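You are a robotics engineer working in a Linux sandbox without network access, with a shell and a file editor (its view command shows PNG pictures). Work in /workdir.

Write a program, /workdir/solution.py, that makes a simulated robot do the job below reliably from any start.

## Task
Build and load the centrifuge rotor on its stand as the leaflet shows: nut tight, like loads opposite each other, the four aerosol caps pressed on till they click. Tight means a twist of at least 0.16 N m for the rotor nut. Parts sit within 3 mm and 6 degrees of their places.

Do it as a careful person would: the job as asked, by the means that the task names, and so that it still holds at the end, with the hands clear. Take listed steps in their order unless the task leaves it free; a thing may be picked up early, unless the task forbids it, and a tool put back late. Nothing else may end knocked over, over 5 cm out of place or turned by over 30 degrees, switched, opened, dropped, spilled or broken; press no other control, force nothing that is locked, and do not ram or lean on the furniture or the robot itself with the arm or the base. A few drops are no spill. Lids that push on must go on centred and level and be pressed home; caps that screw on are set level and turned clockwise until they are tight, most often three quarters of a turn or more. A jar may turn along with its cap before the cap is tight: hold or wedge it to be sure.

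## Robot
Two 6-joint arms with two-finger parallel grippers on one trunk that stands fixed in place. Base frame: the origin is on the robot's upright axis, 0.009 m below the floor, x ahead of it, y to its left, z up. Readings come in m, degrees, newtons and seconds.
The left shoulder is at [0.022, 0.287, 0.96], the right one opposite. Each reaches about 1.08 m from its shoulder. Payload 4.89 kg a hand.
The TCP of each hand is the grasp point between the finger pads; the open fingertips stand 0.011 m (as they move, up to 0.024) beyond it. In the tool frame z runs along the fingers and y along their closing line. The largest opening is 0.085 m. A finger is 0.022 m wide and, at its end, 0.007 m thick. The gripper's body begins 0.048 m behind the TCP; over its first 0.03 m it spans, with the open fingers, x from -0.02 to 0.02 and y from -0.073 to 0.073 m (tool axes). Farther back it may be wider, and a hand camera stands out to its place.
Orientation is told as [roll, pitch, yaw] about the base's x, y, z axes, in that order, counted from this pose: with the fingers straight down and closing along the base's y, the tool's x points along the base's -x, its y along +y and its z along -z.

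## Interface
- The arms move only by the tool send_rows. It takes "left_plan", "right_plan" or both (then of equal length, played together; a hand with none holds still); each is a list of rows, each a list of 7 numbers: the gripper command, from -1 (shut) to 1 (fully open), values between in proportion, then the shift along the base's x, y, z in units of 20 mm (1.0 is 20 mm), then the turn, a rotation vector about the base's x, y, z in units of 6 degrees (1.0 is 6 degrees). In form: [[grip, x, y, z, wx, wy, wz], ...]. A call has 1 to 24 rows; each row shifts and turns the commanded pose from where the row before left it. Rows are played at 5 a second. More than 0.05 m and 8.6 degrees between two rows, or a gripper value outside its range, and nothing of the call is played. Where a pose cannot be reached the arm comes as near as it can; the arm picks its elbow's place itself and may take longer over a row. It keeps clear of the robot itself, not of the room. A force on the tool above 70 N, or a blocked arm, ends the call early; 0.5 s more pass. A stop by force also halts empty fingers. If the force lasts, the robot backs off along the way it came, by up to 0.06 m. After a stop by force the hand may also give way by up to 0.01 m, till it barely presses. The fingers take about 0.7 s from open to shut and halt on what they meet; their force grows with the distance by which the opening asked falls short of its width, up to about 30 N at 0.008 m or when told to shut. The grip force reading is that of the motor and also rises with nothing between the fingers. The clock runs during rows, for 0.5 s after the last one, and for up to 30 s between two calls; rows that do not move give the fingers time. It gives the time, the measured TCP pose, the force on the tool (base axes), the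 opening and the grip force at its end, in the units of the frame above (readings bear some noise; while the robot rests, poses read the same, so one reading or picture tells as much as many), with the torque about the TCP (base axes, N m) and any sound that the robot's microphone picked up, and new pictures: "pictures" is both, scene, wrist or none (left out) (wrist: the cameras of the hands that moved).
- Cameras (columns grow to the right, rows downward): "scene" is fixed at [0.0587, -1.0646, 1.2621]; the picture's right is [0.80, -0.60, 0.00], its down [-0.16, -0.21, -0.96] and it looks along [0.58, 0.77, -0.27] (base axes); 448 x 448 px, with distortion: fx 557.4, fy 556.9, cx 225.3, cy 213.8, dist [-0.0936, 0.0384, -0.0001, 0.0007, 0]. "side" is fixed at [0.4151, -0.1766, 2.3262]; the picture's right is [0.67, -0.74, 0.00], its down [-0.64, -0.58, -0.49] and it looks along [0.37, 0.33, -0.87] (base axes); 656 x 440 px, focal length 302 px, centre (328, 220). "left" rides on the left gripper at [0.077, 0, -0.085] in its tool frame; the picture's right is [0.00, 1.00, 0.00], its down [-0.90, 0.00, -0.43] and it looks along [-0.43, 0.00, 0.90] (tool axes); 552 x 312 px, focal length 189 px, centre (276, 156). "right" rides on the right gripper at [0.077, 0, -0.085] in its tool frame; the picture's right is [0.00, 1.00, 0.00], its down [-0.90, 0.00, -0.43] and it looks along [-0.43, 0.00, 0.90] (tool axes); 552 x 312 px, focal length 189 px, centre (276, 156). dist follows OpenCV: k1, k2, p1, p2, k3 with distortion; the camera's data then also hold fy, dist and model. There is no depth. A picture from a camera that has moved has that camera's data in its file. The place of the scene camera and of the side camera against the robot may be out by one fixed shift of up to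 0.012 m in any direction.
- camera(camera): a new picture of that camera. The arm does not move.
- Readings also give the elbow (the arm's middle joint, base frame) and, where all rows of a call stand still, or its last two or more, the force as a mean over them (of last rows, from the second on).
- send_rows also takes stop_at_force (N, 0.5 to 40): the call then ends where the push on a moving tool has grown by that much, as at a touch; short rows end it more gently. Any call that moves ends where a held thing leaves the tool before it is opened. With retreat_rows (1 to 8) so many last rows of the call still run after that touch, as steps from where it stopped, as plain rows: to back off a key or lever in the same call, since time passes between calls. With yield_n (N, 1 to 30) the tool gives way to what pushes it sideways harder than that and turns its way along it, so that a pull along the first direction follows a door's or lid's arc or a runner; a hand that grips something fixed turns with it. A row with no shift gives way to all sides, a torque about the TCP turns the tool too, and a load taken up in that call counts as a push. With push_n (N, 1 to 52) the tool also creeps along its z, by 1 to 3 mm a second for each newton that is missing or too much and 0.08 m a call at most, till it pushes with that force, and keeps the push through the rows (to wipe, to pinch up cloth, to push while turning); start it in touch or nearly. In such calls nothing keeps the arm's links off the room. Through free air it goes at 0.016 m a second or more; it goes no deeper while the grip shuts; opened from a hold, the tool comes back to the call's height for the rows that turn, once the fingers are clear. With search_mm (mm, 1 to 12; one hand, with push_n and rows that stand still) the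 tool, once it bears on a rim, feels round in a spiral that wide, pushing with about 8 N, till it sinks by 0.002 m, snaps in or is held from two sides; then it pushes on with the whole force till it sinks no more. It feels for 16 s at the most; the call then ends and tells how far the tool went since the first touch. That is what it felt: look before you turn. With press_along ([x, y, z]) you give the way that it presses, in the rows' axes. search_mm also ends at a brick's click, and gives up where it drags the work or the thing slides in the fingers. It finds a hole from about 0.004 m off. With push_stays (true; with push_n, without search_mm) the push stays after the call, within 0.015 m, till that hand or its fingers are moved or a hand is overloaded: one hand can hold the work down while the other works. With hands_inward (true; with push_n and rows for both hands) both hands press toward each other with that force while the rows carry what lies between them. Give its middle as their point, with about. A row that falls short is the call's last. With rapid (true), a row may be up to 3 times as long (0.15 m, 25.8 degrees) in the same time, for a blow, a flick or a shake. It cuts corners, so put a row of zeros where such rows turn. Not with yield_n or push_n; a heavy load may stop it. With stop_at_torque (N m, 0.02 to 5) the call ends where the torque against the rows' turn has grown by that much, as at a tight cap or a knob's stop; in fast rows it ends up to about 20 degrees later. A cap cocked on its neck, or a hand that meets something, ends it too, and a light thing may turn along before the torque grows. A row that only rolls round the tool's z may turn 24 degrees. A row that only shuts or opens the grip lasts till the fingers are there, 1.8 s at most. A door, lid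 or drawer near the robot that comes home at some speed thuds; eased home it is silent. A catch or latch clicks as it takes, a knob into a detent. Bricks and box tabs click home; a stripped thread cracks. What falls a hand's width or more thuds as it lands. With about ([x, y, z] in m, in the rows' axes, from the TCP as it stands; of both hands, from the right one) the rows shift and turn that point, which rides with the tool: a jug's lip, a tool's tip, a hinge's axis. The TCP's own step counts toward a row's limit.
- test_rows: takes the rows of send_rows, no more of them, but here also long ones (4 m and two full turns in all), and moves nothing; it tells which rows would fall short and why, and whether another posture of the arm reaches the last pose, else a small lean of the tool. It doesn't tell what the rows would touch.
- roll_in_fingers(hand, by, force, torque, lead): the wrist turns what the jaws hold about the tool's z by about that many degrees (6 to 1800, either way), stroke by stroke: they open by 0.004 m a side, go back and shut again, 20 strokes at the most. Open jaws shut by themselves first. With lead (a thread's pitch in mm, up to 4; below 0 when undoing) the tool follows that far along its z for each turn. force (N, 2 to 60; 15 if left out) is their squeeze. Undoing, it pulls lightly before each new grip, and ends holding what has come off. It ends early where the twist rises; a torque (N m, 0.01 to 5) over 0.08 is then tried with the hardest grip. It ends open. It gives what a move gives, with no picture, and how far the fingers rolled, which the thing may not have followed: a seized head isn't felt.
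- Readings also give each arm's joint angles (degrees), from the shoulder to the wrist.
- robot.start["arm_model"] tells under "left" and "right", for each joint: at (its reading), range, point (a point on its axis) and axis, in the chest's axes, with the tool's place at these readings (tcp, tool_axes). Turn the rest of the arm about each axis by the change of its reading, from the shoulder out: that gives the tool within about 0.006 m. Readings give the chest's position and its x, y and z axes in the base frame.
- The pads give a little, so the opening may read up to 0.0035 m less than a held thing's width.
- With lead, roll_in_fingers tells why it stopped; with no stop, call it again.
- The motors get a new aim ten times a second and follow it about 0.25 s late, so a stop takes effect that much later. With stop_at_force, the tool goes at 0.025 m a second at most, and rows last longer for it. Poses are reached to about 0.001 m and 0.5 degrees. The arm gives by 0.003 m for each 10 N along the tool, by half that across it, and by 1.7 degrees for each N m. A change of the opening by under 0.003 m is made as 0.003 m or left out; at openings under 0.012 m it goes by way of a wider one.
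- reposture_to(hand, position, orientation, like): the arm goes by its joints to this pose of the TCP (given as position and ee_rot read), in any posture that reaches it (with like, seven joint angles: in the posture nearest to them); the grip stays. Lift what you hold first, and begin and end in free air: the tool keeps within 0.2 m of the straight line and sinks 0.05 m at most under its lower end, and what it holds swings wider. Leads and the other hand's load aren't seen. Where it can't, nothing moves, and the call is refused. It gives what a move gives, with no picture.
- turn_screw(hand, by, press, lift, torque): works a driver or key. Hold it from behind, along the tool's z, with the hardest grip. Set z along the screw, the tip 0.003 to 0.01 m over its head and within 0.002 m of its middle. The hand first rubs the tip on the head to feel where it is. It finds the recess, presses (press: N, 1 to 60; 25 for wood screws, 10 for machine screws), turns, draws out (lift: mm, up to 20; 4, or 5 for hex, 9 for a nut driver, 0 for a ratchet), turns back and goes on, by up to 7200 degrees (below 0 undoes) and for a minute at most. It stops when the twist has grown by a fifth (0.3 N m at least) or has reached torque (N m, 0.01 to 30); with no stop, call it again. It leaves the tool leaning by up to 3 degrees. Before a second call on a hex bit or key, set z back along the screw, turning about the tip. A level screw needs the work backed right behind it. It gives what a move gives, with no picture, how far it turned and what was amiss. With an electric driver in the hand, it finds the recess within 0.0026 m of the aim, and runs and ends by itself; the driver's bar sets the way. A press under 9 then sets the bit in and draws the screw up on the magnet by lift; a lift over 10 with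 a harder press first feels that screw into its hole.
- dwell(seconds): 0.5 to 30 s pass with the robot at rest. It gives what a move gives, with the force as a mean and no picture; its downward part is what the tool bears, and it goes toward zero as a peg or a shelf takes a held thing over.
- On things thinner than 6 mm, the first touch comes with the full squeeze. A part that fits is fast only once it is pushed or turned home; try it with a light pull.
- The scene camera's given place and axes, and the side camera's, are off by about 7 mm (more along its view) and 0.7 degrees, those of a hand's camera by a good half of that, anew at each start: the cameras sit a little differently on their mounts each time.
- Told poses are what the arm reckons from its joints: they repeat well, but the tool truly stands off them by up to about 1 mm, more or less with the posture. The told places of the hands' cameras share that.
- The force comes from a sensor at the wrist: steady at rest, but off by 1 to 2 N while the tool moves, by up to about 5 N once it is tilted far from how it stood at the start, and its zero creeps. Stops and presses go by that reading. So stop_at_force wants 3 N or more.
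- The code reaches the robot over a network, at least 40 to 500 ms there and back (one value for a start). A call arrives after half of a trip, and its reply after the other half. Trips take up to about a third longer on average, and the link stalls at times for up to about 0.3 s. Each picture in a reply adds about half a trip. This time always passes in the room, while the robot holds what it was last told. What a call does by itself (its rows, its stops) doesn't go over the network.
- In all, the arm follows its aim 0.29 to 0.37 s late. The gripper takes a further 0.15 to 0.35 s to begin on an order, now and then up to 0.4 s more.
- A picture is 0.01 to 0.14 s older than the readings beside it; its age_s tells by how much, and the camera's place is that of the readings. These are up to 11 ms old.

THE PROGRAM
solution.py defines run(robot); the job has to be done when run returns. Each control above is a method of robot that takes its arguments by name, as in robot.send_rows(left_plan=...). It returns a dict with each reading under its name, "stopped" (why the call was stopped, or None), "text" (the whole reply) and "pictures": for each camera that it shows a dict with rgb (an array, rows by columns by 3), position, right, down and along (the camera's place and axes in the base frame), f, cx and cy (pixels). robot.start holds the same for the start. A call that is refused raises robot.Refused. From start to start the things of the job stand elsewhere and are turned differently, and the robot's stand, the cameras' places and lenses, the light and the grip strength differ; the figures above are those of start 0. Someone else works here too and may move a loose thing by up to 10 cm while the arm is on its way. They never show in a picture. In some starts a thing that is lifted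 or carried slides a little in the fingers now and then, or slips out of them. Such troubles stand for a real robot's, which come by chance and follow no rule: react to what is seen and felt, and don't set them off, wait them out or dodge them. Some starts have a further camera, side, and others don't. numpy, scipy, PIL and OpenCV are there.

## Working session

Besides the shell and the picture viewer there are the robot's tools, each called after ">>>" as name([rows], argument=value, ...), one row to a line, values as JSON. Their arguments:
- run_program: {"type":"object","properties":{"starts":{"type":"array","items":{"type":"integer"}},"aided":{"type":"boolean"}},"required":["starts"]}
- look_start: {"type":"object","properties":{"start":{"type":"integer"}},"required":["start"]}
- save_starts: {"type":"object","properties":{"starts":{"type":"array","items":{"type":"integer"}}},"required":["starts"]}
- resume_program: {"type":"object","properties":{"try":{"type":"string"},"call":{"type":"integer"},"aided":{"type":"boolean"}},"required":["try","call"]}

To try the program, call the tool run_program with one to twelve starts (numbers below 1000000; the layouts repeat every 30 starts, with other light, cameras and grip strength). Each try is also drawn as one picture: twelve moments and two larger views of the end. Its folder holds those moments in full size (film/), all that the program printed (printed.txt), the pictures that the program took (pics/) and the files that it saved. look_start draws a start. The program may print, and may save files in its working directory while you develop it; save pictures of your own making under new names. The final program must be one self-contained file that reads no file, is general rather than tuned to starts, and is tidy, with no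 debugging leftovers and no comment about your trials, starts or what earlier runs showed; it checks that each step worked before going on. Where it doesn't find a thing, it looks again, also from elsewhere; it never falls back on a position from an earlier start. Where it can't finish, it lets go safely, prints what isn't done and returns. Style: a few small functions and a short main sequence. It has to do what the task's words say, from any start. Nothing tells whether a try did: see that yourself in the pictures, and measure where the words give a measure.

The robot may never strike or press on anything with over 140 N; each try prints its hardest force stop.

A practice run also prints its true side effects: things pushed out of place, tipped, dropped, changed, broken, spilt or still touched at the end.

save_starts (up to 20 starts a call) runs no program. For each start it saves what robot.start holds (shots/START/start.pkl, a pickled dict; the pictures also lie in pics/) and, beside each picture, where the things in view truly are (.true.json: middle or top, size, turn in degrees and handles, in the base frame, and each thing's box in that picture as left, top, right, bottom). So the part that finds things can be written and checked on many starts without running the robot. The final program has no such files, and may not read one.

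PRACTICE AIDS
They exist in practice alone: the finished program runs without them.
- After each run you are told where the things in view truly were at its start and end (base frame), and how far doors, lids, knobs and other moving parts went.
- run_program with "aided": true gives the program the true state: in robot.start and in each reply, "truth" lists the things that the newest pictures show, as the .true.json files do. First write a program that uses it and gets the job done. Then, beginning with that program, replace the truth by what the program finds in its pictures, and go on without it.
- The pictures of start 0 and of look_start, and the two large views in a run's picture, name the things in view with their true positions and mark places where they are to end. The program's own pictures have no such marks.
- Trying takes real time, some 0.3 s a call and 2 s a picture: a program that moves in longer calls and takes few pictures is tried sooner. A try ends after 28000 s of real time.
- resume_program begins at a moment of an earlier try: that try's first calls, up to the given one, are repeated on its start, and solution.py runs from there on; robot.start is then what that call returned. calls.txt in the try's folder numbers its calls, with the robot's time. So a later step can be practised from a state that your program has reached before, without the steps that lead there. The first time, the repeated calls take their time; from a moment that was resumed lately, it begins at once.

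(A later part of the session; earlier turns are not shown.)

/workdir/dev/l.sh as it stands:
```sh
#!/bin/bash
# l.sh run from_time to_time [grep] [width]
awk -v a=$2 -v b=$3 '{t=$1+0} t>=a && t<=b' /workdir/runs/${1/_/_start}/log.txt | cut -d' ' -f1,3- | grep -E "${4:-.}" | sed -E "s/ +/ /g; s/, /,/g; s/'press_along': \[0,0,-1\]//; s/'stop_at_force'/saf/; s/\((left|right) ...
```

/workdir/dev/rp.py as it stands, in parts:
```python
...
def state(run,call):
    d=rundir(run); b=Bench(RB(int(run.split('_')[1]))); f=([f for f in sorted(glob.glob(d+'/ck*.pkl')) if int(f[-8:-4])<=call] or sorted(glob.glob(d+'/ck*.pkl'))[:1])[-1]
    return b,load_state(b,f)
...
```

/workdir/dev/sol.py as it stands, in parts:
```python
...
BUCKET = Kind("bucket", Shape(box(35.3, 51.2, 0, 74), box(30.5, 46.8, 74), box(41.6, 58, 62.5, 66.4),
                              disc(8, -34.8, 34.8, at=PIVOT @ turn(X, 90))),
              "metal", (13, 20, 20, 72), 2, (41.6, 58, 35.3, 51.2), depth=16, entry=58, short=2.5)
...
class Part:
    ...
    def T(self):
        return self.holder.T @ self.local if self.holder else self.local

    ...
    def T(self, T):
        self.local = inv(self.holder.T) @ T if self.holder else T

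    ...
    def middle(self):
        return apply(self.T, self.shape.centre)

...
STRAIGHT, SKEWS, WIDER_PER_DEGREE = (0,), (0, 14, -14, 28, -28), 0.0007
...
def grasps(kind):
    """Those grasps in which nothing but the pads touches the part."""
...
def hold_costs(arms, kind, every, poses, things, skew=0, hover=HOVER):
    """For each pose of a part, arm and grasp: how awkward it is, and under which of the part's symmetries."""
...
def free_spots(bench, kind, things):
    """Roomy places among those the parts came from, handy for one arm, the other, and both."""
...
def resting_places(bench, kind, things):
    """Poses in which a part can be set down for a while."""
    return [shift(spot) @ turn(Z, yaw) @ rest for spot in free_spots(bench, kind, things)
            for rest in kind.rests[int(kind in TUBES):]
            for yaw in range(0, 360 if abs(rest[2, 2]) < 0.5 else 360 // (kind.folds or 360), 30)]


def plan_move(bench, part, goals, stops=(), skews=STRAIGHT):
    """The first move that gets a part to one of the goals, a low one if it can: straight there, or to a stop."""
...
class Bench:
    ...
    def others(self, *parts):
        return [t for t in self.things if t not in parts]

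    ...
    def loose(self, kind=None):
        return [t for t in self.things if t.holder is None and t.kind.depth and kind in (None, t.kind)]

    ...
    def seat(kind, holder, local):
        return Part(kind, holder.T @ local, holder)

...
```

```bash
cd /workdir/dev && cat src/8_handle.py
```

```text
# ---------------------------------------------------------------- handling the parts

TOUCH, SEATED, ON_DRIVE = 4, 0.0025, 0.011


def reach_down(bench, arm, tool):
    """Brings the open fingers down to the tool pose, feeling for anything in their way."""
    travel(bench, arm, raised(tool, 0.035))
    if not arm.follow([tool], stop_at_force=TOUCH) and norm(gap(arm.T, tool)[0]) > 0.003:
        raise Trouble("the fingers met something on their way down")


def pick(bench, move):
    """Takes hold of the part, after a close look at where it is now."""
    def tool(skew=move.skew):
        return spun(part.T @ grasp.T, PADS, skew)

    arm, part, grasp, wider = move.arm, move.part, move.grasp, WIDER_PER_DEGREE * abs(move.skew)
    part.T, arm.wanted = move.start, min(grasp.width + FINGER_PLAY + wider, WIDE)
    view = peek(bench, arm, [raised(tool(), 0.05) @ shift(-0.02 * X)])
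    seen = check_place(bench, part, view)
    snap("pick", [view], [part], part.kind.name, *gap(move.start, part.T), seen)  #DEV
    if not check_bench(bench, [view]) or clearance(arm, tool()[None], arm.wanted, bench.others(part))[0] < -0.001:
        raise Trouble("a part is no longer where it was")
    with bench.doubting(part):
        reach_down(bench, arm, tool())
        view = arm.look()
        still = check_place(bench, part, view)
        snap("close", [view], [part], *gap(move.start, part.T), still)  #DEV
        if still < min(0.4 * seen, 0.2):
            raise Trouble("the part is no longer between the fingers")
        arm.grip(grasp.width, wider)
    followed = np.interp(arm.opening - grasp.width, [0.001, wider + 0.001], [move.skew, 0])
    part.T = part.picked_at = tool(followed) @ inv(grasp.T)
    part.pass_to(arm)
    part.local[1, 3] -= (part.local @ grasp.T)[1, 3]


def check_place(bench, part, view):
    """Fits where a part stands on the bench, and tells how surely it is there."""
    spread = (0.002, 0.002, 0.0001, 0, 0, 0.05 if part.kind.folds or part.T[2, 2] < 0.9 else 0)
    refine(part, outlines([view], [part], bench.things), shift(part.middle), spread)
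    return presence([view], part, bench.things)


def check_hold(part, views):
    """Fits how the part sits in the fingers, where it may have slid or swung a little."""
    arm, before, fits = part.holder, part.T, []
    views = [view.carried_along() for view in views]
    pads = arm.T @ shift((fingertip(arm.opening) - 0.011) * Z)
    slides = grid(np.arange(-0.012, 0.0121, 0.001), [0], np.arange(-0.008, 0.02, 0.001)) @ pads[:3, :3].T
    guesses, per_degree = [(before, 0.0004, 0)], 0.0045 if part.kind.folds else 0.012
    for swing in range(-45, 46, 3):
        part.T = pads @ turn(Y, swing) @ inv(pads) @ before
        scores = sum(o.likeness(slides) for o in outlines(views, [part], most=120)) * (1 - 8 * norm(slides, axis=1))
        slide = slides[scores.argmax()]
        guesses.append((shift(slide) @ part.T, 0.002, 0.08 + per_degree * abs(swing) + 5 * norm(slide)))
    for part.T, slack, doubt in guesses:
        refine(part, outlines(views, [part]), pads, (slack + 0.0005, 0.002, slack, 0.01, 0.03, 0.01), (4, 2, 1.5))
        fits.append((support(outlines(views, [part])) - doubt, part.T))
    note("hold", *[x for s, T in (fits[0], max(fits[1:], key=FIRST)) for x in (s, inv(pads)[:3, :3] @ (apply(T @ inv(before), pads[:3, 3]) - pads[:3, 3]), (inv(pads)[:3, :3] @ gap(before, T)[1]).round(1).tolist())], "SLID" * (max(fits, key=FIRST) is not fits[0]))  #DEV
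    part.T = max(fits, key=FIRST)[1]


def check_swing(bench, bucket, views):
    """Fits how far a bucket with its load has swung on its pins."""
    def lines():
        return [o for view in views for o in outlines([view], group, view.as_then(bench.things), most=800)]

    def likeness(swing):
        bucket.T = before @ PIVOT @ turn(Y, swing) @ inv(PIVOT)
        return sum(o.share * o.likeness(np.zeros((1, 2)))[0] for o in seen) * (1 - abs(swing) / 100)

    group, before = [bucket, *bench.carried_by(bucket)], bucket.T
    seen = lines()
    likeness(max(range(-15, 16), key=likeness) if seen else 0)
    refine(bucket, lines(), bucket.T @ PIVOT, (0.001, 0.0015, 0.0003, 0.003, 0.03, 0.015))
    snap("swing", views, group, gap(before @ PIVOT, bucket.T @ PIVOT)[0], (bucket.T[:3, :3].T @ gap(before, bucket.T)[1]).round(1).tolist(), "now", swing_of(bucket), support(lines()))  #DEV


def swing_of(bucket):
    return -np.degrees(np.arcsin(bucket.T[2, 0]))


def check_target(bench, seat, views):
    """Fits the stand, the cross or the swinging bucket that the seat belongs to."""
    base = seat.holder.holder if seat.kind in TUBES else seat.holder
    if base.kind is BUCKET:
        return check_swing(bench, base, views)
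    group = [base, *bench.carried_by(base)]
    before = base.T  #DEV
    lines = [o for view in views for o in outlines([view], group, view.as_then(bench.things), most=800)]
    yaw = 0.05 * any(part.kind is CROSS for part in group)
    refine(bench.stand, lines, bench.stand.T, (0.002, 0.002, 0, 0, 0, yaw), (5, 4, 3, 2, 1.5))
    snap("target", views, group, base.kind.name, gap(before, base.T)[0], (base.T[:3, :3].T @ gap(before, base.T)[1]).round(1).tolist(), support(lines))  #DEV


def tool_for(part, pose):
    """The tool pose that puts the held part there."""
    return pose @ inv(part.local)


def lower(part, goal, entry=0):
    """Lowers a held part, slowest where it enters and where it ends. Gives the height left to its goal."""
    tool, now = tool_for(part, goal), part.T[2, 3] - goal[2, 3]
    heights = np.r_[now, np.arange(entry + 0.004, max(entry - 0.007, 0.011), -0.002), np.linspace(0.011, -0.001, 8)]
    part.holder.follow([raised(tool, h) for h in heights if h <= now], stop_at_force=TOUCH)
    note("lowered", gap(goal, part.T)[0], gap(goal, part.T)[1].round(1).tolist())  #DEV
    return part.T[2, 3] - goal[2, 3]


def back_off(bench, arm):
    """Opens the fingers, goes up and gives a picture of what they held."""
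    arm.let_go()
    return peek(bench, arm, [raised(arm.T, 0.045) @ shift(-0.01 * X)], [raised(arm.T, 0.015), raised(arm.T, 0.04)])


def lift_off(part):
    """Poses that take a part just picked straight up, out of any rack."""
    return [raised(part.holder.T, h) for h in ((0.008, 0.025, 0.05) if part.kind in TUBES else (0.005, 0.02))]


def set_down(bench, move):
    """Puts the held part on the bench, to take it anew from there."""
    arm, part = move.arm, move.part
    view = peek(bench, arm, [raised(tool_for(part, move.goal), 0.03)], lift_off(part))
    check_hold(part, [view])
    snap("down", [view], [part])  #DEV
    if lower(part, move.goal) > 0.011:
        raise Trouble("something is in the way on the bench")
    part.holder, part.local = None, move.goal
    view = back_off(bench, arm)
    check_place(bench, part, view)
    check_bench(bench, [view])
    if part not in bench.things:
        raise Trouble(f"the {part.kind.name} didn't stay where it was put")


def put_aside(bench, part, planned=()):
    """Puts a loose or held part on a free spot of the bench, away from the planned things too."""
    for step in (set_down,) if part.holder else (pick, set_down):
        places = resting_places(bench, part.kind, [*bench.things, *planned]) + [part.picked_at] * bool(part.holder)
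        move = places and plan_move(bench, part, places, skews=SKEWS)
        if not move or np.isinf(move.cost):
            raise Trouble(f"there is no place to put the {part.kind.name} aside")
        note("plan", "aside " + move.part.kind.name, move.cost, move.arm.name, (round(move.grasp[1] * 1000), move.grasp[2], int(move.skew)), move.start[:3, 3], move.goal[:3, 3], False)  #DEV
        step(bench, move)


def drag_out(bench, part):
    """Draws a part that no hand can grasp a little into the open, with the fingertips on top of it."""
    def openness(way):
        moved = Part(part.kind, shift(way) @ part.T)
        room = np.min([t.distance(moved.edges) for t in things], 0)
        return room.min() > 0 and can_pick(bench, moved, things, STRAIGHT), room.mean() - 0.2 * way[0]

    things, top, headings = bench.others(part), np.r_[part.middle[:2], part.edges[:, 2].max()], symmetries(NUT)
    way = max(0.03 * headings[:, :3, 0], key=openness)
    tools = np.array([shift(top) @ T @ turn(Y, tilt) @ DOWN @ shift([edge, 0, -fingertip(0)]) for T in headings
                      for tilt in range(-50, 51, 10) for edge in (-0.007, 0.007) if tilt * edge >= -0.07])
    rooms = np.array([np.min([clearance(arm, shift(move) @ tools, 0, things) for move in (0 * way, way, 0.04 * Z)], 0)
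                      for arm in bench.arms])
    a, t = np.unravel_index((np.minimum(rooms, 0.004) - 0.003 * tools[:, 2, 2]).argmax(), rooms.shape)
    note("drag", way, rooms[a, t], tools[t][:3, 2], tools[t][:3, 0])  #DEV
    if rooms[a, t] > 0:
        arm = bench.arms[a]
        arm.wanted = 0
        travel(bench, arm, raised(tools[t], 0.02))
        zero = arm.force[2]
        arm.follow([raised(tools[t], -0.008)], pace=0.002, stop_at_force=TOUCH)
        arm.follow([shift(way) @ arm.T], pace=0.002, **bearing(zero + 4))
        arm.follow([raised(arm.T, 0.03)])


def make_room(bench, parts):
    """Puts loose neighbours aside till the hand can get at one of the parts, and gives that one."""
    for crowd, part in product((0, 6), parts):
        blockers = sorted(set(bench.loose()) - {part}, key=lambda t: norm(t.middle - part.middle))[:crowd]
        if can_pick(bench, part, bench.others(*blockers)):
            for thing in blockers[::-1]:
                if can_pick(bench, part, [thing, *bench.others(*blockers)]):
                    blockers.remove(thing)
            for thing in sorted(blockers, key=lambda t: t.middle[0]):
                put_aside(bench, thing)
            return part
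    with bench.doubting(parts[0]):
        drag_out(bench, parts[0])
        raise Trouble(f"no hand can get at the {parts[0].kind.name}")


def ease_in(part, goal, zero):
    """Feels for the way in with a light push, twisting the cross to and fro on its drive. True if it went in."""
    def height():
        return part.T[2, 3] - goal[2, 3]

    arm, cross = part.holder, part.kind is CROSS
    if not cross or height() > 0.02:
        arm.push(zero + 6, search_mm=4)
    for twist in (2.5, -5, 7.5, -10, 12.5, -15):
        if cross and ON_DRIVE < height() < 0.02:
            arm.follow([tool_for(part, part.T @ turn(Z, twist * min(t, 1))) for t in np.linspace(0.1, 1.4, 10)],
                       **bearing(zero + 6))
            note("twisted", twist, height())  #DEV
    if cross and height() < ON_DRIVE:
        arm.push(zero + 10, rows=10)
    note("eased", gap(goal, part.T)[0], gap(goal, part.T)[1].round(1).tolist())  #DEV
    return height() < (ON_DRIVE if cross else max(SEATED, part.kind.short))


def line_up(bench, part, seat, pose, first):
    """Holds the part in a pose over its seat, and fits both by that picture and one from the side."""
    arm, tool = part.holder, tool_for(part, pose)
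    asides = [tool @ shift(side * Y) @ turn(Y, 25 * max(-tool[2, 0], 0)) for side in (0.055, -0.055)]
    views = [peek(bench, arm, asides, first), peek(bench, arm, [tool])]
    check_hold(part, views)
    snap("held", views[-1:], [part])  #DEV
    check_target(bench, seat, views)


def bring(bench, move, seat):
    """Carries the held part over its seat and lowers it in."""
    arm, part, kind = move.arm, move.part, seat.kind
    offset, first, heights = inv(seat.T) @ move.goal, lift_off(part), []
    entry = kind.entry - offset[2, 3]
    for miss in np.outer((0, 0.0007, -0.0007), X + Y):
        line_up(bench, part, seat, raised(seat.T @ offset, entry + 0.02), first)
        goal, zero, arm.heard = seat.T @ shift(miss) @ offset, arm.force[2], ""
        swing = norm(gap(part.T @ move.grasp.T, arm.T)[1])
        room = clearance(arm, tool_for(part, goal)[None], arm.opening, bench.others(part))[0]
        note("room", room * 1000, swing)  #DEV
        if room < -0.004 or heights and swing > 8:
            raise Trouble(f"the {kind.name} has slid too far in the fingers")
        heights.append(lower(part, goal, entry))
        blocked = heights[-1] > (0.02 if kind is CAP else entry + 0.003)
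        if heights[-1] < max(SEATED, kind.short) or not blocked and ease_in(part, goal, zero):
            seat.fast = kind is CAP and press(arm, zero, arm.squeeze)
            return
        if kind is CAP and len(heights) > 1 and min(heights) > 0.045:
            flip(part)
            raise Trouble("the cap's closed end is down")
        first = [raised(tool_for(part, goal), max(entry, heights[-1]) + 0.015)]
    raise Trouble(f"the {kind.name} doesn't go in")


def seen_seated(bench, seat, views, least):
    """Whether the views, or else further ones, show a part in the seat; if so, it is known to be there from now on."""
    bench.things = [*bench.others(seat), seat]
    for view in chain(views, (look_at(bench, seat.middle, 0.2, 60, aside) for aside in (30, -30))):
        if views:
            check_target(bench, seat, [view])
        snap("seated", [view], [seat], seat.kind.name, presence([view], seat, bench.things))  #DEV
        if presence([view], seat, bench.things) > least:
            return True
    bench.things.remove(seat)
    return False


def take(bench, seat):
    """Gets a part of the seat's kind into a hand, by way of the bench if it needs another grasp. Gives the move."""
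    parts = bench.loose(seat.kind)
    if not parts:
        raise Trouble(f"no {seat.kind.name} is to be seen")
    for _ in range(5):
        if not any(can_pick(bench, part, bench.things, STRAIGHT) for part in parts):
            part = make_room(bench, parts)
            if not can_pick(bench, part, bench.things, STRAIGHT):
                put_aside(bench, part)
        move = best_move(bench, parts, seat)
        pick(bench, move)
        if move.final:
            return move
        set_down(bench, move)
        parts = [move.part]
    raise Trouble(f"the {seat.kind.name} can't be turned the right way")


def place(bench, seat):
    """Gets a part into the seat, unless a lost one has dropped into it."""
    if seat.kind in bench.missing() and seen_seated(bench, seat, [], SURE):
        return
    move = take(bench, seat)
    bring(bench, move, seat)
    bench.things = [*bench.others(move.part), seat]
    if not seen_seated(bench, seat, [back_off(bench, move.arm)], 0.3):
        raise Trouble(f"the {seat.kind.name} didn't stay in its seat")


# ---------------------------------------------------------------- the caps

def press(arm, zero, most):
    """Presses harder and harder, up to a force, and eases off again. True if there was a click."""
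    for force in np.linspace(12, most, int(most / 5)):
        if "snap" not in arm.heard:
            arm.push(zero + force, rows=4)
    arm.push(zero + 2, rows=4)
    return "snap" in arm.heard


def hold_on(bench, cap):
    """The hand, tool pose and width of the best grasp on a cap in the rotor, if there is one."""
    every = list(top_grasps(CAP, (0, 90), 0.018))
    costs, turns = hold_costs(bench.arms, CAP, every, [cap.T], bench.others(cap), hover=0.05)
    _, a, g = best = np.unravel_index(costs.argmin(), costs.shape)
    if np.isfinite(costs[best]):
        return bench.arms[a], cap.T @ symmetries(CAP)[turns[best]] @ every[g].T, every[g].width
    return None


def press_on_top(bench, cap):
    """Presses a cap home with the fingertips, which can push harder than the grip holds."""
    if not hold_on(bench, cap):
        raise Trouble("no hand can get at a cap")
    arm, tool, _ = hold_on(bench, cap)
    arm.wanted, arm.heard = 0.016, ""
    tips = apply(tool, np.array([0.011 * np.clip(-10 * tool[2, 0], -1, 1), 0, fingertip(arm.wanted)]))
    tool = shift(apply(cap.T, CAP.height * Z) - tips) @ tool
    travel(bench, arm, raised(tool, 0.02))
    zero = arm.force[2]
    if arm.follow([raised(tool, -0.006)], pace=0.002, stop_at_force=TOUCH):
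        raise Trouble("the fingers don't feel the cap")
    cap.fast = press(arm, zero, 52)
    arm.follow([raised(tool, 0.025)])
    if not cap.fast:
        raise Trouble("the cap doesn't click")


def level_buckets(bench):
    """Looks over the finished rotor and sets straight any bucket that hangs askew; it rolls back a little."""
    caps = [t for t in bench.carried_by(bench.stand) if t.kind is CAP]
    for limit in (2, 2.4, 2.8, 5):
        views = [look_at(bench, bench.stand.middle + 0.05 * Z, 0.22, 60, aside) for aside in (35, -35)]
        for cap in caps:
            check_swing(bench, cap.holder, views)
        askew = [cap for cap in caps if abs(swing_of(cap.holder)) > limit]
        if not askew:
            return
        for cap in filter(lambda cap: hold_on(bench, cap), askew):
            (arm, tool, width), pivot, swing = hold_on(bench, cap), cap.holder.T @ PIVOT, swing_of(cap.holder)
            straighten = pivot @ turn(Y, -swing - 1.2 * np.sign(swing)) @ inv(pivot)
            arm.wanted = width + FINGER_PLAY
            reach_down(bench, arm, tool)
            arm.grip(width)
            arm.follow([straighten @ tool], pace=0.002)
            cap.holder.T = straighten @ cap.holder.T
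            back_off(bench, arm)
    raise Trouble("a bucket doesn't stay level")


# ---------------------------------------------------------------- the nut

PITCH, SNUG, TIGHT, STEP = 0.00125, 0.12, 0.25, 8


def nut_stroke(bench, nut):
    """The hand and its poses about the nut, clockwise, that make the longest clear stroke."""
    strokes, lowest = [], bench.stand.T @ shift((NUT_SEAT + 0.002) * Z)
    for arm, grasp in product(bench.arms, [g for g in top_grasps(NUT, [0], NUT.depth) if abs(g.tilt) <= 50]):
        poses = np.array([lowest @ turn(Z, -angle) @ grasp.T for angle in range(0, 720, STEP)])
        clear = clearance(arm, poses, grasp.width + FINGER_PLAY, bench.others(nut)) > 0.002
        clear &= arm.reaches(raised(poses, 0.05))
        clear[1:] &= abs(np.diff(arm.joints(poses), axis=0)).max(1) < 2 * STEP
        run = max(np.split(poses, np.flatnonzero(~clear)), key=len)[1:]
        strokes.append((len(run) - abs(grasp.tilt) / 4, arm, run))
    note("stroke", *[x for s, a, r in [max(strokes, key=FIRST)] for x in (s, a.name, len(r) * STEP)])  #DEV
    return max(strokes, key=FIRST)[1:]


def twist(arm, nut, start, angles, torque):
    """Grips the nut, turns it through the angles or up to the torque, lets go and turns back. True if it resisted."""
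    height, axis = nut.local[2, 3] - NUT_SEAT, nut.T
    heights = np.maximum(height - PITCH * angles / 360, 0)
    poses = [axis @ turn(Z, -angle) @ inv(axis) @ start for angle in angles]
    arm.grip(NUT.widths[0])
    before = arm.moment[2]  #DEV
    arm.follow([raised(T, h) for T, h in zip(poses[1:], heights[1:])], stop_at_torque=torque)
    resisted = "torque" in (arm.stopped or "")
    done = np.argmin([norm(gap(T, arm.T)[1]) for T in poses])
    note("twist", resisted, angles[done], heights[done], before - arm.moment[2], arm.force)  #DEV
    nut.local[2, 3] = NUT_SEAT + heights[done]
    arm.let_go()
    arm.follow([raised(T, heights[done]) for T in poses[done::-1]])
    return resisted


def tighten(bench, nut):
    """Runs the nut down its stud stroke by stroke, till it is snug and then twice stands a slow, firm twist."""
    arm, poses = nut_stroke(bench, nut)
    arm.wanted = NUT.widths[0] + FINGER_PLAY
    reach_down(bench, arm, raised(poses[0], nut.local[2, 3] - NUT_SEAT))
    stroke, slow = STEP * np.arange(len(poses)), np.arange(0, min(STEP * len(poses), 72), 1.5)
    for _ in range(3600 // stroke[-1] + 1):
        if all(twist(arm, nut, poses[0], *how) for how in ((stroke, SNUG), (slow, TIGHT), (slow, TIGHT))):
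            break
    else:
        raise Trouble("the nut doesn't get tight")
    view, home = back_off(bench, arm), Part(NUT, bench.stand.T @ shift(NUT_SEAT * Z))
    snap("tight", [view], [home], presence([view], home, bench.others(nut)), presence([view], nut, bench.things))  #DEV
    if presence([view], home, bench.others(nut)) < presence([view], nut, bench.things) - 0.2:
        raise Trouble("the nut jams above the cross")
    nut.T, nut.fast = home.T, True
```

```bash
cd /workdir/dev && cat src/9_job.py t_dry.py rp.py
```

```text
# ---------------------------------------------------------------- the job

NUT_SEAT, TRIES = 0.096, 10


def list_seats(bench):
    """Every part at its place in the rotor, in the leaflet's order; within a step, the farthest first."""
    def seat(kind, holder, local):
        return Part(kind, holder.T @ local, holder)

    stand = bench.stand
    shoulder = min((arm.shoulder for arm in bench.arms), key=lambda s: norm(s - stand.middle))
    cross = seat(CROSS, stand, shift(0.05 * Z))
    buckets = [seat(BUCKET, cross, turn(Z, a) @ shift([0.072, 0, 0.0159]) @ inv(PIVOT)) for a in (0, 180, 90, 270)]
    pairs = sorted((buckets[:2], buckets[2:]), key=lambda pair: abs(pair[0].T[:3, 0] @ (stand.middle - shoulder)))
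    yellow, red = ([seat(kind, bucket, shift(0.0046 * Z)) for bucket in pair] for kind, pair in zip(ADAPTERS, pairs))
    steps = ([cross], [seat(NUT, stand, shift((NUT_SEAT + 0.0075) * Z))], buckets, yellow, red,
             [seat(YELLOW_TUBE, adapter, shift([0, y, 0.0313])) for adapter in yellow for y in (-0.0115, 0.0115)]
             + [seat(RED_TUBE, adapter, shift(0.0134 * Z)) for adapter in red],
             [seat(CAP, bucket, shift(0.0674 * Z)) for bucket in buckets])
    return [s for step in steps for s in sorted(step, key=lambda s: -norm(s.middle - shoulder))]


def fetch_early(bench, seats):
    """Brings those parts forward that the growing rotor would hide from the hands."""
    for part in bench.loose():
        last = max(i for i, seat in enumerate(seats) if seat.kind is part.kind)
        if not can_pick(bench, part, [bench.stand, *seats[:last]]) and can_pick(bench, part, [bench.stand]):
            make_room(bench, [part])
            put_aside(bench, part, seats)


def install(bench, seat):
    if seat not in bench.things:
        place(bench, seat)
    if seat.kind is NUT:
        tighten(bench, seat)
    if seat.kind is CAP and not seat.fast:
        press_on_top(bench, seat)


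def free_hands(bench):
    """Takes the hands up out of the work and puts down what they still hold."""
    for arm in bench.arms:
        held = bench.load_of(arm)[2]
        if held and not arm.gripped:
            bench.forget(held)
        if arm.wanted == 0 and held not in bench.things:
            arm.let_go()
        if arm.T[2, 3] < 0.22:
            bench.upset.append(arm.T[:3, 3])
            arm.follow([lifted(arm, arm.T, min(arm.T[2, 3] + rise, 0.23)) for rise in (0.01, 0.04, HOVER)])
        if not arm.reaches(arm.T).all():
            arm.follow(arm.links(np.clip(arm.joints(arm.T[None]), LOWEST + 2, HIGHEST - 2))[0], stop_at_force=TOUCH)
        if held in bench.things:
            check_hold(held, [arm.look()])
            put_aside(bench, held)


def recover(bench):
    """Frees the hands, looks again where things went wrong and finds what is missing."""
    free_hands(bench)
    while bench.stand and bench.upset:
        spot = bench.upset[0] * [1, 1, 0]
        views = [look_at(bench, spot + 0.03 * Z, 0.28, *way) for way in ((85, 0), (65, 50), (65, -50))]
        check_bench(bench, views)
        take_stock(bench, views, anyhow=True)
        snap("again", views, bench.things, [k.name for k in bench.missing()])  #DEV
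        bench.upset = [p for p in bench.upset if bench.missing() and norm(p[:2] - spot[:2]) > 0.1]
    if bench.stand:
        seek(bench)


def persist(step, bench, *details):
    """Does a step; after a mishap, sorts things out and tries it again."""
    for attempt in range(TRIES):
        try:
            if attempt:
                recover(bench)
            return step(bench, *details)
        except Trouble as trouble:
            note("!! TROUBLE", trouble)  #DEV
            if attempt == TRIES - 1:
                raise


def leave(bench):
    """Takes the hands away; what they can't put on a free spot, they let go where it touches down."""
    with suppress(Trouble):
        free_hands(bench)
    for arm in bench.arms:
        with suppress(Trouble):
            if arm.gripped:
                arm.follow([raised(arm.T, -arm.T[2, 3])], stop_at_force=TOUCH)
                bench.things = bench.load_of(arm)[1]
                back_off(bench, arm)
            park(bench, arm)


def run(robot):
    bench, seats = Bench(robot), []
    try:
        persist(survey, bench)
        seats = list_seats(bench)
        persist(fetch_early, bench, seats)
        for seat in seats:
            persist(install, bench, seat)
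        persist(level_buckets, bench)
        print("Done.")
    except Trouble as trouble:
        left = [s.kind.name for s in seats if s not in bench.things or s.kind in (NUT, CAP) and not s.fast]
        print(f"Gave up: {trouble}. Not done:", ", ".join([*left, "levelling"]) if seats else "everything")
    leave(bench)


from t_find import *
import traceback
NAMES={'rotor stand':STAND,'rotor cross':CROSS,'rotor bucket':BUCKET,'yellow tube adapter':YELLOW_ADAPTER,'red tube adapter':RED_ADAPTER,'short yellow sample tube':YELLOW_TUBE,'long red sample tube':RED_TUBE}
class Robot:
    Refused=KeyError
    def __init__(s,k):
        s.start=pickle.load(open(f'/workdir/shots/{k%30}/start.pkl','rb')); s.r=dict(s.start); s.t=0; s.calls=0; s.turned=0; s.worst=1
    def send_rows(s,**kw):
        h='left' if 'left_plan' in kw else 'right'; r=s.r; r['stopped']=None; r['heard']='snap' if kw.get('push_n',0)>20 else ''
        p=np.array(r[h+'_position']); R=Rotation.from_euler('xyz',r[h+'_ee_rot'],degrees=True); assert 0<len(kw[h+'_plan'])<=24
        for row in kw[h+'_plan']:
            assert norm(row[1:4])*.02<=.05 and norm(row[4:])*6<=8.6 and abs(row[0])<=1,row
            p=p+np.array(row[1:4])*.02; R=Rotation.from_rotvec(np.array(row[4:])*6,degrees=True)*R
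            s.t+=max(.2,norm(row[1:4])*.02/.025*('stop_at_force' in kw))
            if 'stop_at_torque' in kw:
                s.turned-=row[6]*6
                if s.turned>2100: r['stopped']='torque'; break
        s.t+=.8; s.calls+=1
        r[h+'_position']=p.tolist(); r[h+'_ee_rot']=R.as_euler('xyz',degrees=True).tolist()
        if row[0]>-1: r[h+'_opening']=(row[0]+1)*.0425
        return dict(r)
def setup(k):
    b=Bench(Robot(k)); rng=np.random.default_rng(k)
    for a in b.arms: a.origin=np.array([0,0,[t for t in truth(k) if t['name']=='rotor stand'][0]['foot_top_z'][0]])
    for t in truth(k):
        kind=NAMES[t['name']]; b.things.append(Part(kind,shift([*t['centre'][:2],0])@turn(Z,t['yaw'] or 0)@kind.upright))
    b.stand=[t for t in b.things if t.kind is STAND][0]
    b.things.append(rack_under([t for t in b.things if t.kind in TUBES]))
    for kind in (NUT,CAP,CAP,CAP,CAP):
        for i in range(10000):
            p=np.array([rng.uniform(.6,1.0),b.stand.middle[1]+rng.uniform(-.05,.42),.02])
            if p[1]<.57 and min(t.shape.distance(apply(inv(t.T),p)) for t in b.things)>(.06 if kind is CAP else .045): break
        b.things.append(Part(kind,shift(p*[1,1,0])@turn(Z,rng.uniform(0,360))@kind.rests[int(kind is CAP and rng.random()<.15)]))
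    b.area=cv2.convexHull(np.array([t.middle[:2] for t in b.things],np.float32))
    return b
def fake_grip(arm,width,*a):
    arm.wanted=0; arm.robot.r[arm.name+'_opening']=width; arm.robot.r[arm.name+'_grasp_force']=30; arm.stay(5); arm.gripped=width
log=[]
def stub():
    Arm.grip=fake_grip
    for n in ('refine','outlines','snap','survey','find_drive','checkpoint'): setattr(sol,n,lambda *a,**k:None)
    for n in ('presence','mouth_evidence','check_hold','check_target','check_bench','check_swing'): setattr(sol,n,lambda *a,**k:1.0)
    Arm.look=lambda s:None
    def nt(*a):
        if a[0]=='plan': log.append(('' if a[-1] else '~')+''.join(w[0] for w in a[1].split())+a[3][0].upper()+str(a[4][1])+('s%d'%a[4][2] if a[4][2] else ''))
        if a[0]=='stroke' and isinstance(a[2],str): log.append('[%s %d t%d]'%(a[2][0],a[3],(a[3]/8-a[1])*4))
    sol.note=nt
if __name__=='__main__':
  stub()
  for k in eval(sys.argv[1]):
    b=setup(k); log.clear(); t0=time.process_time()
    seats=list_seats(b)
    for seat in [None]+seats:
        try: install(b,seat) if seat else fetch_early(b,seats)
        except Trouble as e:
            log.append('!!'+str(e)+'@'+'>'.join(f.name for f in traceback.extract_tb(e.__traceback__)[2:-2])); break
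    r=b.arms[0].robot; print(k,'cpu%.0f t%.0f n%d'%(time.process_time()-t0,r.t,r.calls),*log,flush=True)
from t_find import *
import os
def rundir(run): return min(glob.glob(f'/workdir/runs/{run.replace("_","_start")}*'),key=len)
def replies(run):
    out=[None]; d=rundir(run); f=open(d+'/replies.pkl','rb')
    pics=iter([p for p in sorted(glob.glob(d+'/pics/*.png'),key=lambda p:int(os.path.basename(p).split('_')[0])) if not os.path.basename(p).startswith('000')])
    while True:
        try: out.append(pickle.load(f))
        except EOFError: break
    ps=[p for r in out[1:] for p in r[2]['pictures'].values()]; pics=list(pics)
    for p,n in zip(ps,pics[max(0,len(pics)-len(ps)):]): p['file']=n
    import re
    log=open(d+'/log.txt').read()
    if 'restoring' in log: out[1:1]=[('',{},{})]*int(re.search(r'checkpoint call (\d+)',log)[1])
    return out
class RB:
    def __init__(s,k): s.start=pickle.load(open(f'/workdir/shots/{k%30}/start.pkl','rb'))
def state(run,call):
    d=rundir(run); b=Bench(RB(int(run.split('_')[1]))); f=([f for f in sorted(glob.glob(d+'/ck*.pkl')) if int(f[-8:-4])<=call] or sorted(glob.glob(d+'/ck*.pkl'))[:1])[-1]
    return b,load_state(b,f)
def view_at(R,b,call):
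    name,kw,r=R[call]; a=b.arms[kw['camera']=='right']
    a.read(next(x[2] for x in R[call:0:-1] if a.name+'_plan' in x[1]))
    p=dict(r['pictures'][a.name]); p['rgb']=cv2.imread(p['file'])[...,::-1].copy(); return View(a,p)
```

```bash
cd /workdir/dev && cat > q5.py <<'E'
from rp import *
b,seats=state('023_93',160)
print(type(seats))
for a in b.arms: print(a.name,a.shoulder,a.origin)
for t in b.loose(): print(t.kind.name,t.middle.round(3),np.degrees(np.arctan2(t.T[1,0],t.T[0,0])).round(),t.T[2,2].round(2))
p=b.loose(BUCKET)[0]
for things,name in (([],'none'),(b.others(p),'all')):
  for skew in SKEWS:
    for hover in (0.05,0.035,0.02):
        c,t=hold_costs(b.arms,BUCKET,grasps(BUCKET),[p.T],things,skew,hover)
        print(name,skew,hover,[(a,round(grasps(BUCKET)[g].width*1000),grasps(BUCKET)[g].tilt,grasps(BUCKET)[g].cost,c[0,a,g].round(1)) for _,a,g in np.argwhere(np.isfinite(c))][:8])
print(free_spots(b,BUCKET,b.things))
print(b.area.reshape(-1,2).round(2))
E
python3 q5.py; ./l.sh 023_93 0 130 "plan|calib|TROUBLE|==" 200 | head -20
```

```text
<class 'list'>
left [0.06013549 0.42017478 0.21898145] [-1.35486055e-04 -7.47830029e-05  7.40918552e-01]
right [ 0.05983585 -0.41998285  0.2189511 ] [1.64146355e-04 8.28540597e-05 7.40948902e-01]
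yellow adapter [1.051 0.135 0.042] -1.0 1.0
yellow adapter [0.886 0.383 0.042] 159.0 1.0
red adapter [0.781 0.383 0.042] 150.0 1.0
red adapter [0.753 0.51  0.042] 72.0 1.0
red tube [ 0.79  -0.189  0.058] -13.0 1.0
red tube [ 0.778 -0.076  0.058] -8.0 1.0
yellow tube [ 0.77  -0.     0.046] 1.0 1.0
yellow tube [ 0.786 -0.151  0.046] 1.0 1.0
yellow tube [ 0.774 -0.038  0.046] 0.0 1.0
yellow tube [ 0.782 -0.114  0.046] 1.0 1.0
bucket [1.124 0.321 0.037] -3.0 1.0
cap [0.717 0.156 0.021] -70.0 -0.0
cap [0.981 0.444 0.021] -145.0 -0.0
cap [0.659 0.378 0.021] -108.0 -0.0
cap [0.734 0.589 0.021] 97.0 0.0
none 0 0.05 [(np.int64(0), 58, 50, 0, np.float64(1.7)), (np.int64(0), 58, 60, 0, np.float64(1.9))]
none 0 0.035 [(np.int64(0), 58, 50, 0, np.float64(1.7)), (np.int64(0), 58, 60, 0, np.float64(1.9))]
none 0 0.02 [(np.int64(0), 58, 50, 0, np.float64(1.7)), (np.int64(0), 58, 60, 0, np.float64(1.9))]
none 14 0.05 [(np.int64(0), 58, 60, 0, np.float64(2.4))]
none 14 0.035 [(np.int64(0), 58, 60, 0, np.float64(2.4))]
none 14 0.02 [(np.int64(0), 58, 60, 0, np.float64(2.4))]
none -14 0.05 [(np.int64(0), 58, -60, 0, np.float64(3.1)), (np.int64(0), 58, -50, 0, np.float64(2.9)), (np.int64(0), 58, 50, 0, np.float64(1.8)), (np.int64(0), 58, 60, 0, np.float64(2.0))]
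none -14 0.035 [(np.int64(0), 58, -60, 0, np.float64(3.1)), (np.int64(0), 58, -50, 0, np.float64(2.9)), (np.int64(0), 58, 50, 0, np.float64(1.8)), (np.int64(0), 58, 60, 0, np.float64(2.0))]
none -14 0.02 [(np.int64(0), 58, -60, 0, np.float64(3.1)), (np.int64(0), 58, -50, 0, np.float64(2.9)), (np.int64(0), 58, 50, 0, np.float64(1.8)), (np.int64(0), 58, 60, 0, np.float64(2.0))]
none 28 0.05 []
none 28 0.035 []
none 28 0.02 []
none -28 0.05 []
none -28 0.035 []
none -28 0.02 []
all 0 0.05 []
all 0 0.035 []
all 0 0.02 []
all 14 0.05 []
all 14 0.035 []
all 14 0.02 []
all -14 0.05 []
all -14 0.035 []
all -14 0.02 []
all 28 0.05 []
all 28 0.035 []
all 28 0.02 []
all -28 0.05 []
all -28 0.035 []
all -28 0.02 []
[array([0.74, 0.31, 0.  ]), array([0.695, 0.25 , 0.   ]), array([ 0.86 , -0.095,  0.   ])]
[[ 1.12  0.32]
 [ 0.98  0.44]
 [ 0.84  0.55]
 [ 0.73  0.59]
 [ 0.66  0.56]
 [ 0.66  0.38]
 [ 0.71  0.04]
 [ 0.79 -0.19]
 [ 0.94 -0.04]
 [ 1.05  0.14]]
50s calibrated 0.863 [-2.3 5.7 6.4] [ -0.1 -0.1 740.9] [ 2.3 3.4 -4.8] [ 0.2 0.1 740.9] []
73s == checkpoint call 37 fetch
73s == checkpoint call 37 cross
73s plan cross 4.13 left (35,30,0) [943. -44.4 0. ] [883. 208.2 50. ] True
104s == checkpoint call 51 nut
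104s plan nut 3.51 left (33,0,0) [709.7 41.1 0. ] [882.8 207.8 103.5] True
```

```bash
cd /workdir/dev && cat > q5.py <<'E'
from rp import *
b,seats=state('023_93',191)
for t in b.loose(): print(t.kind.name,t.middle.round(3),np.degrees(np.arctan2(t.T[1,0],t.T[0,0])).round(),t.T[2,2].round(2))
p=b.loose(BUCKET)[0]
G=grasps(BUCKET)
last=max(i for i, seat in enumerate(seats) if seat.kind is p.kind)
for things,name in (([b.stand,*seats[:last]],'rotor'),(b.others(p),'all')):
  for skew in SKEWS:
        c,t=hold_costs(b.arms,BUCKET,G,[p.T],things,skew,0.05)
        print(name,skew,[(int(a),round(G[g].width*1000),G[g].tilt,G[g].cost,float(c[0,a,g].round(1))) for _,a,g in np.argwhere(np.isfinite(c))][:8])
print(free_spots(b,BUCKET,b.things))
pl=resting_places(b,BUCKET,b.things)
c,t=hold_costs(b.arms,BUCKET,G,pl,b.others(p))
for g in range(len(G)):
    if G[g].cost==0 and abs(G[g].tilt)>=50 and G[g].width>.05: print(G[g].tilt,[(pl[i][:2,3].round(2).tolist(),float(pl[i][2,2].round(1))) for i in np.flatnonzero(np.isfinite(c[:,0,g]))])
print(plan_move(b,p,pl,skews=SKEWS).cost)
E
python3 q5.py; ./l.sh 023_93 420 2000 "plan|calib|TROUBLE" 200 | head -40; cat /workdir/runs/023_start93*/printed.txt | tail -5
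```

```text
yellow adapter [1.051 0.135 0.042] -1.0 1.0
yellow adapter [0.8   0.4   0.041] 0.0 1.0
red adapter [0.74  0.31  0.042] -0.0 1.0
red adapter [0.753 0.51  0.042] 72.0 1.0
red tube [ 0.79  -0.189  0.058] -13.0 1.0
red tube [ 0.778 -0.076  0.058] -8.0 1.0
yellow tube [ 0.77  -0.     0.046] 1.0 1.0
yellow tube [ 0.786 -0.151  0.046] 1.0 1.0
yellow tube [ 0.774 -0.038  0.046] 0.0 1.0
yellow tube [ 0.782 -0.114  0.046] 1.0 1.0
bucket [1.124 0.321 0.037] -3.0 1.0
cap [0.717 0.156 0.021] -70.0 -0.0
cap [0.981 0.444 0.021] -145.0 -0.0
cap [0.659 0.378 0.021] -108.0 -0.0
cap [0.734 0.589 0.021] 97.0 0.0
rotor 0 []
rotor 14 []
rotor -14 [(0, 58, -60, 0, 3.2), (0, 58, -50, 0, 2.9), (0, 58, 50, 0, 1.8), (0, 58, 60, 0, 2.0)]
rotor 28 []
rotor -28 []
all 0 []
all 14 []
all -14 []
all 28 []
all -28 []
[array([ 0.86 , -0.095,  0.   ]), array([0.845, 0.04 , 0.   ]), array([0.845, 0.49 , 0.   ])]
-70 [([0.86, -0.13], 0.1), ([0.81, 0.49], 0.1), ([0.81, 0.47], 0.1), ([0.83, 0.46], 0.1), ([0.85, 0.45], 0.1), ([0.81, 0.51], 0.1)]
-60 [([0.86, -0.09], 1.0), ([0.86, -0.13], 0.1), ([0.85, 0.49], 1.0), ([0.83, 0.46], 0.1), ([0.85, 0.45], 0.1)]
-50 [([0.86, -0.09], 1.0), ([0.86, -0.13], 0.1), ([0.85, 0.04], 1.0), ([0.85, 0.49], 1.0), ([0.85, 0.49], 1.0), ([0.85, 0.49], 1.0), ([0.85, 0.49], 1.0), ([0.85, 0.45], 0.1)]
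50 [([0.86, -0.09], 1.0), ([0.86, -0.13], 0.1), ([0.85, 0.04], 1.0), ([0.85, 0.04], 1.0), ([0.85, 0.49], 1.0), ([0.85, 0.45], 0.1)]
60 [([0.86, -0.09], 1.0), ([0.86, -0.13], 0.1), ([0.85, 0.49], 1.0), ([0.83, 0.46], 0.1), ([0.85, 0.45], 0.1)]
70 [([0.86, -0.13], 0.1), ([0.81, 0.49], 0.1), ([0.81, 0.47], 0.1), ([0.83, 0.46], 0.1), ([0.85, 0.45], 0.1), ([0.81, 0.51], 0.1)]
inf
427s !! TROUBLE there is no place to put the bucket aside
438s plan aside yellow adapter 3.21 left (45,0,0) [799.9 400.3 -0. ] [845. 490. 0.] False
449s plan aside yellow adapter 3.09 left (45,0,0) [799.8 401.1 -0. ] [799.8 400.2 -0. ] False
457s !! TROUBLE there is no place to put the bucket aside
468s plan aside yellow adapter 3.21 left (45,0,0) [799.8 400.1 -0. ] [845. 490. 0.] False
478s plan aside yellow adapter 3.09 left (45,0,0) [800. 400.6 -0. ] [800. 400.1 -0. ] False
486s !! TROUBLE there is no place to put the bucket aside
498s plan aside yellow adapter 3.21 left (45,0,0) [799.7 400.1 -0. ] [845. 490. 0.] False
508s plan aside yellow adapter 3.09 left (45,0,0) [800. 400.1 -0. ] [800. 400.1 -0. ] False
516s !! TROUBLE there is no place to put the bucket aside
527s plan aside yellow adapter 3.21 left (45,0,0) [800. 401. -0.] [845. 490. 0.] False
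538s plan aside yellow adapter 3.09 left (45,0,0) [800. 401.2 -0. ] [800. 400.9 -0. ] False
546s !! TROUBLE there is no place to put the bucket aside
557s plan aside yellow adapter 3.21 left (45,0,0) [800.2 400.9 -0. ] [845. 490. 0.] False
568s plan aside yellow adapter 3.08 left (45,0,0) [799.8 401.1 -0. ] [799.8 401.2 -0. ] False
576s !! TROUBLE there is no place to put the bucket aside
587s plan aside yellow adapter 3.21 left (45,0,0) [799.8 401.8 -0. ] [845. 490. 0.] False
597s plan aside yellow adapter 3.08 left (45,0,0) [800. 401.7 -0. ] [800. 401.8 -0. ] False
605s !! TROUBLE there is no place to put the bucket aside
616s plan aside yellow adapter 3.21 left (45,0,0) [799.9 401.9 -0. ] [845. 490. 0.] False
627s plan aside yellow adapter 3.08 left (45,0,0) [799.8 401.9 -0. ] [799.8 401.9 -0. ] False
635s !! TROUBLE there is no place to put the bucket aside
646s plan aside yellow adapter 3.21 left (45,0,0) [799.7 401.7 -0. ] [845. 490. 0.] False
656s plan aside yellow adapter 3.09 left (45,0,0) [799.8 401.6 -0. ] [799.8 401.7 -0. ] False
664s !! TROUBLE there is no place to put the bucket aside
675s plan aside yellow adapter 3.21 left (45,0,0) [800.1 402.2 -0. ] [845. 490. 0.] False
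686s plan aside yellow adapter 3.09 left (45,0,0) [800.1 401.7 -0. ] [800.1 402.2 -0. ] False
694s !! TROUBLE there is no place to put the bucket aside
Gave up: there is no place to put the bucket aside. Not done: bucket, yellow adapter, yellow adapter, red adapter, red adapter, red tube, yellow tube, yellow tube, yellow tube, yellow tube, red tube, cap, cap, cap, cap, levelling
```

```bash
cd /workdir/dev && cat harness.py | head -120; ls /workdir/runs | tr '\n' ' '; nproc
```

```text
class Logged:
    SKIP = ("left joints allow", "right joints allow", "time", "left_", "right_", "chest", "stopped")
    def __init__(s, robot): s._r = robot; s.start = robot.start; s.Refused = robot.Refused; s.seen = set()
    def __getattr__(s, name):
        def call(**kw):
            CALLS[0] += 1
            r = getattr(s._r, name)(**kw); CLOCK[0] = r.get("time", CLOCK[0])
            rec = dict(r); rec["pictures"] = {k: {a: b for a, b in p.items() if a != "rgb"} for k, p in r.get("pictures", {}).items()}
            with open("replies.pkl", "ab") as f: pickle.dump((name, kw, rec), f)
            if name != "camera":
                h = "left" if "left_plan" in kw or kw.get("hand") == "left" else "right"
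                rows = kw.get(h + "_plan", []); opts = {k: v for k, v in kw.items() if not k.endswith("_plan")}
                extra = [l for l in r["text"].split("\n") if l.strip() and not l.startswith(s.SKIP) and (l not in s.seen or "so far" not in l)]
                s.seen.update(extra)
                note(f"  #{CALLS[0]} {h[0]}{len(rows)}", opts or "", np.array(r[h + "_position"]), r[h + "_ee_rot"], "F", r[h + "_force"], "M", r[h + "_moment"], "o", r[h + "_opening"], r[h + "_grasp_force"], "STOP " + r["stopped"].split(";")[0][11:].replace("the force on the tool changed by as much as was asked", "touch") if r["stopped"] else "", *extra)
            if os.path.exists("/workdir/dev/ABORT"): raise SystemExit("aborted")
            return r
        return call


SEATS = []
_survey, _list_seats, _fetch, _install, _level, _recover = survey, list_seats, fetch_early, install, level_buckets, recover
def survey(bench):
    SEATS[:] = restore(bench) or []
    if not SEATS: _survey(bench)
def list_seats(bench):
    SEATS[:] = SEATS or _list_seats(bench)
    return SEATS
def again(bench):
    if getattr(bench, "ckname", "") == "recover":
        bench.ckname = ""; raise Trouble("resumed")
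def fetch_early(bench, seats):
    if seats[0] not in bench.things: again(bench); checkpoint(bench, seats, "fetch"); _fetch(bench, seats)
def install(bench, seat):
    if seat in bench.things and (seat.fast or seat.kind not in (NUT, CAP)): return
    again(bench); checkpoint(bench, SEATS, seat.kind.name); _install(bench, seat)
def level_buckets(bench):
    again(bench); checkpoint(bench, SEATS, "level"); _level(bench)
def recover(bench):
    if SEATS: checkpoint(bench, SEATS, "recover")
    _recover(bench)
_run = run
def run(robot):
    import traceback
    LOG[0] = open("log.txt", "w"); CLOCK[0] = robot.start["time"]
    try: _run(Logged(robot))
    except BaseException:
        note(traceback.format_exc()); print(traceback.format_exc()[-300:])
    import resource
    note("END maxrss", resource.getrusage(resource.RUSAGE_SELF).ru_maxrss // 1024)
003_start3 004_start0 005_start0 006_start0 007_start0 008_start1 008_start24 008_start3 008_start6 008_start8 008_start9 009_start0 009_start1 010_start0 010_start1 011_start30 011_start31 011_start32 011_start33 011_start34 011_start36 011_start38 011_start39 012_start35 012_start37 012_start40 012_start41 012_start42 012_start43 012_start44 012_start45 012_start46 012_start49 012_start59 012_start63 013_start63 014_start63 015_start42 016_start47 016_start48 016_start50 016_start51 016_start52 016_start53 016_start54 016_start55 016_start56 016_start57 016_start58 016_start66 017_start66 018_start60 018_start61 018_start62 018_start64 018_start65 018_start67 018_start68 018_start69 018_start70 018_start71 018_start74 018_start75 019_start67 020_start64 021_start72 021_start73 021_start76 021_start77 021_start78 021_start79 021_start80 021_start81 021_start82 021_start83 021_start84 021_start85 022_start85 023_start86 023_start87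 023_start88 023_start89 023_start90 023_start91 023_start92 023_start93 023_start94 023_start95 023_start96 023_start97 2
```

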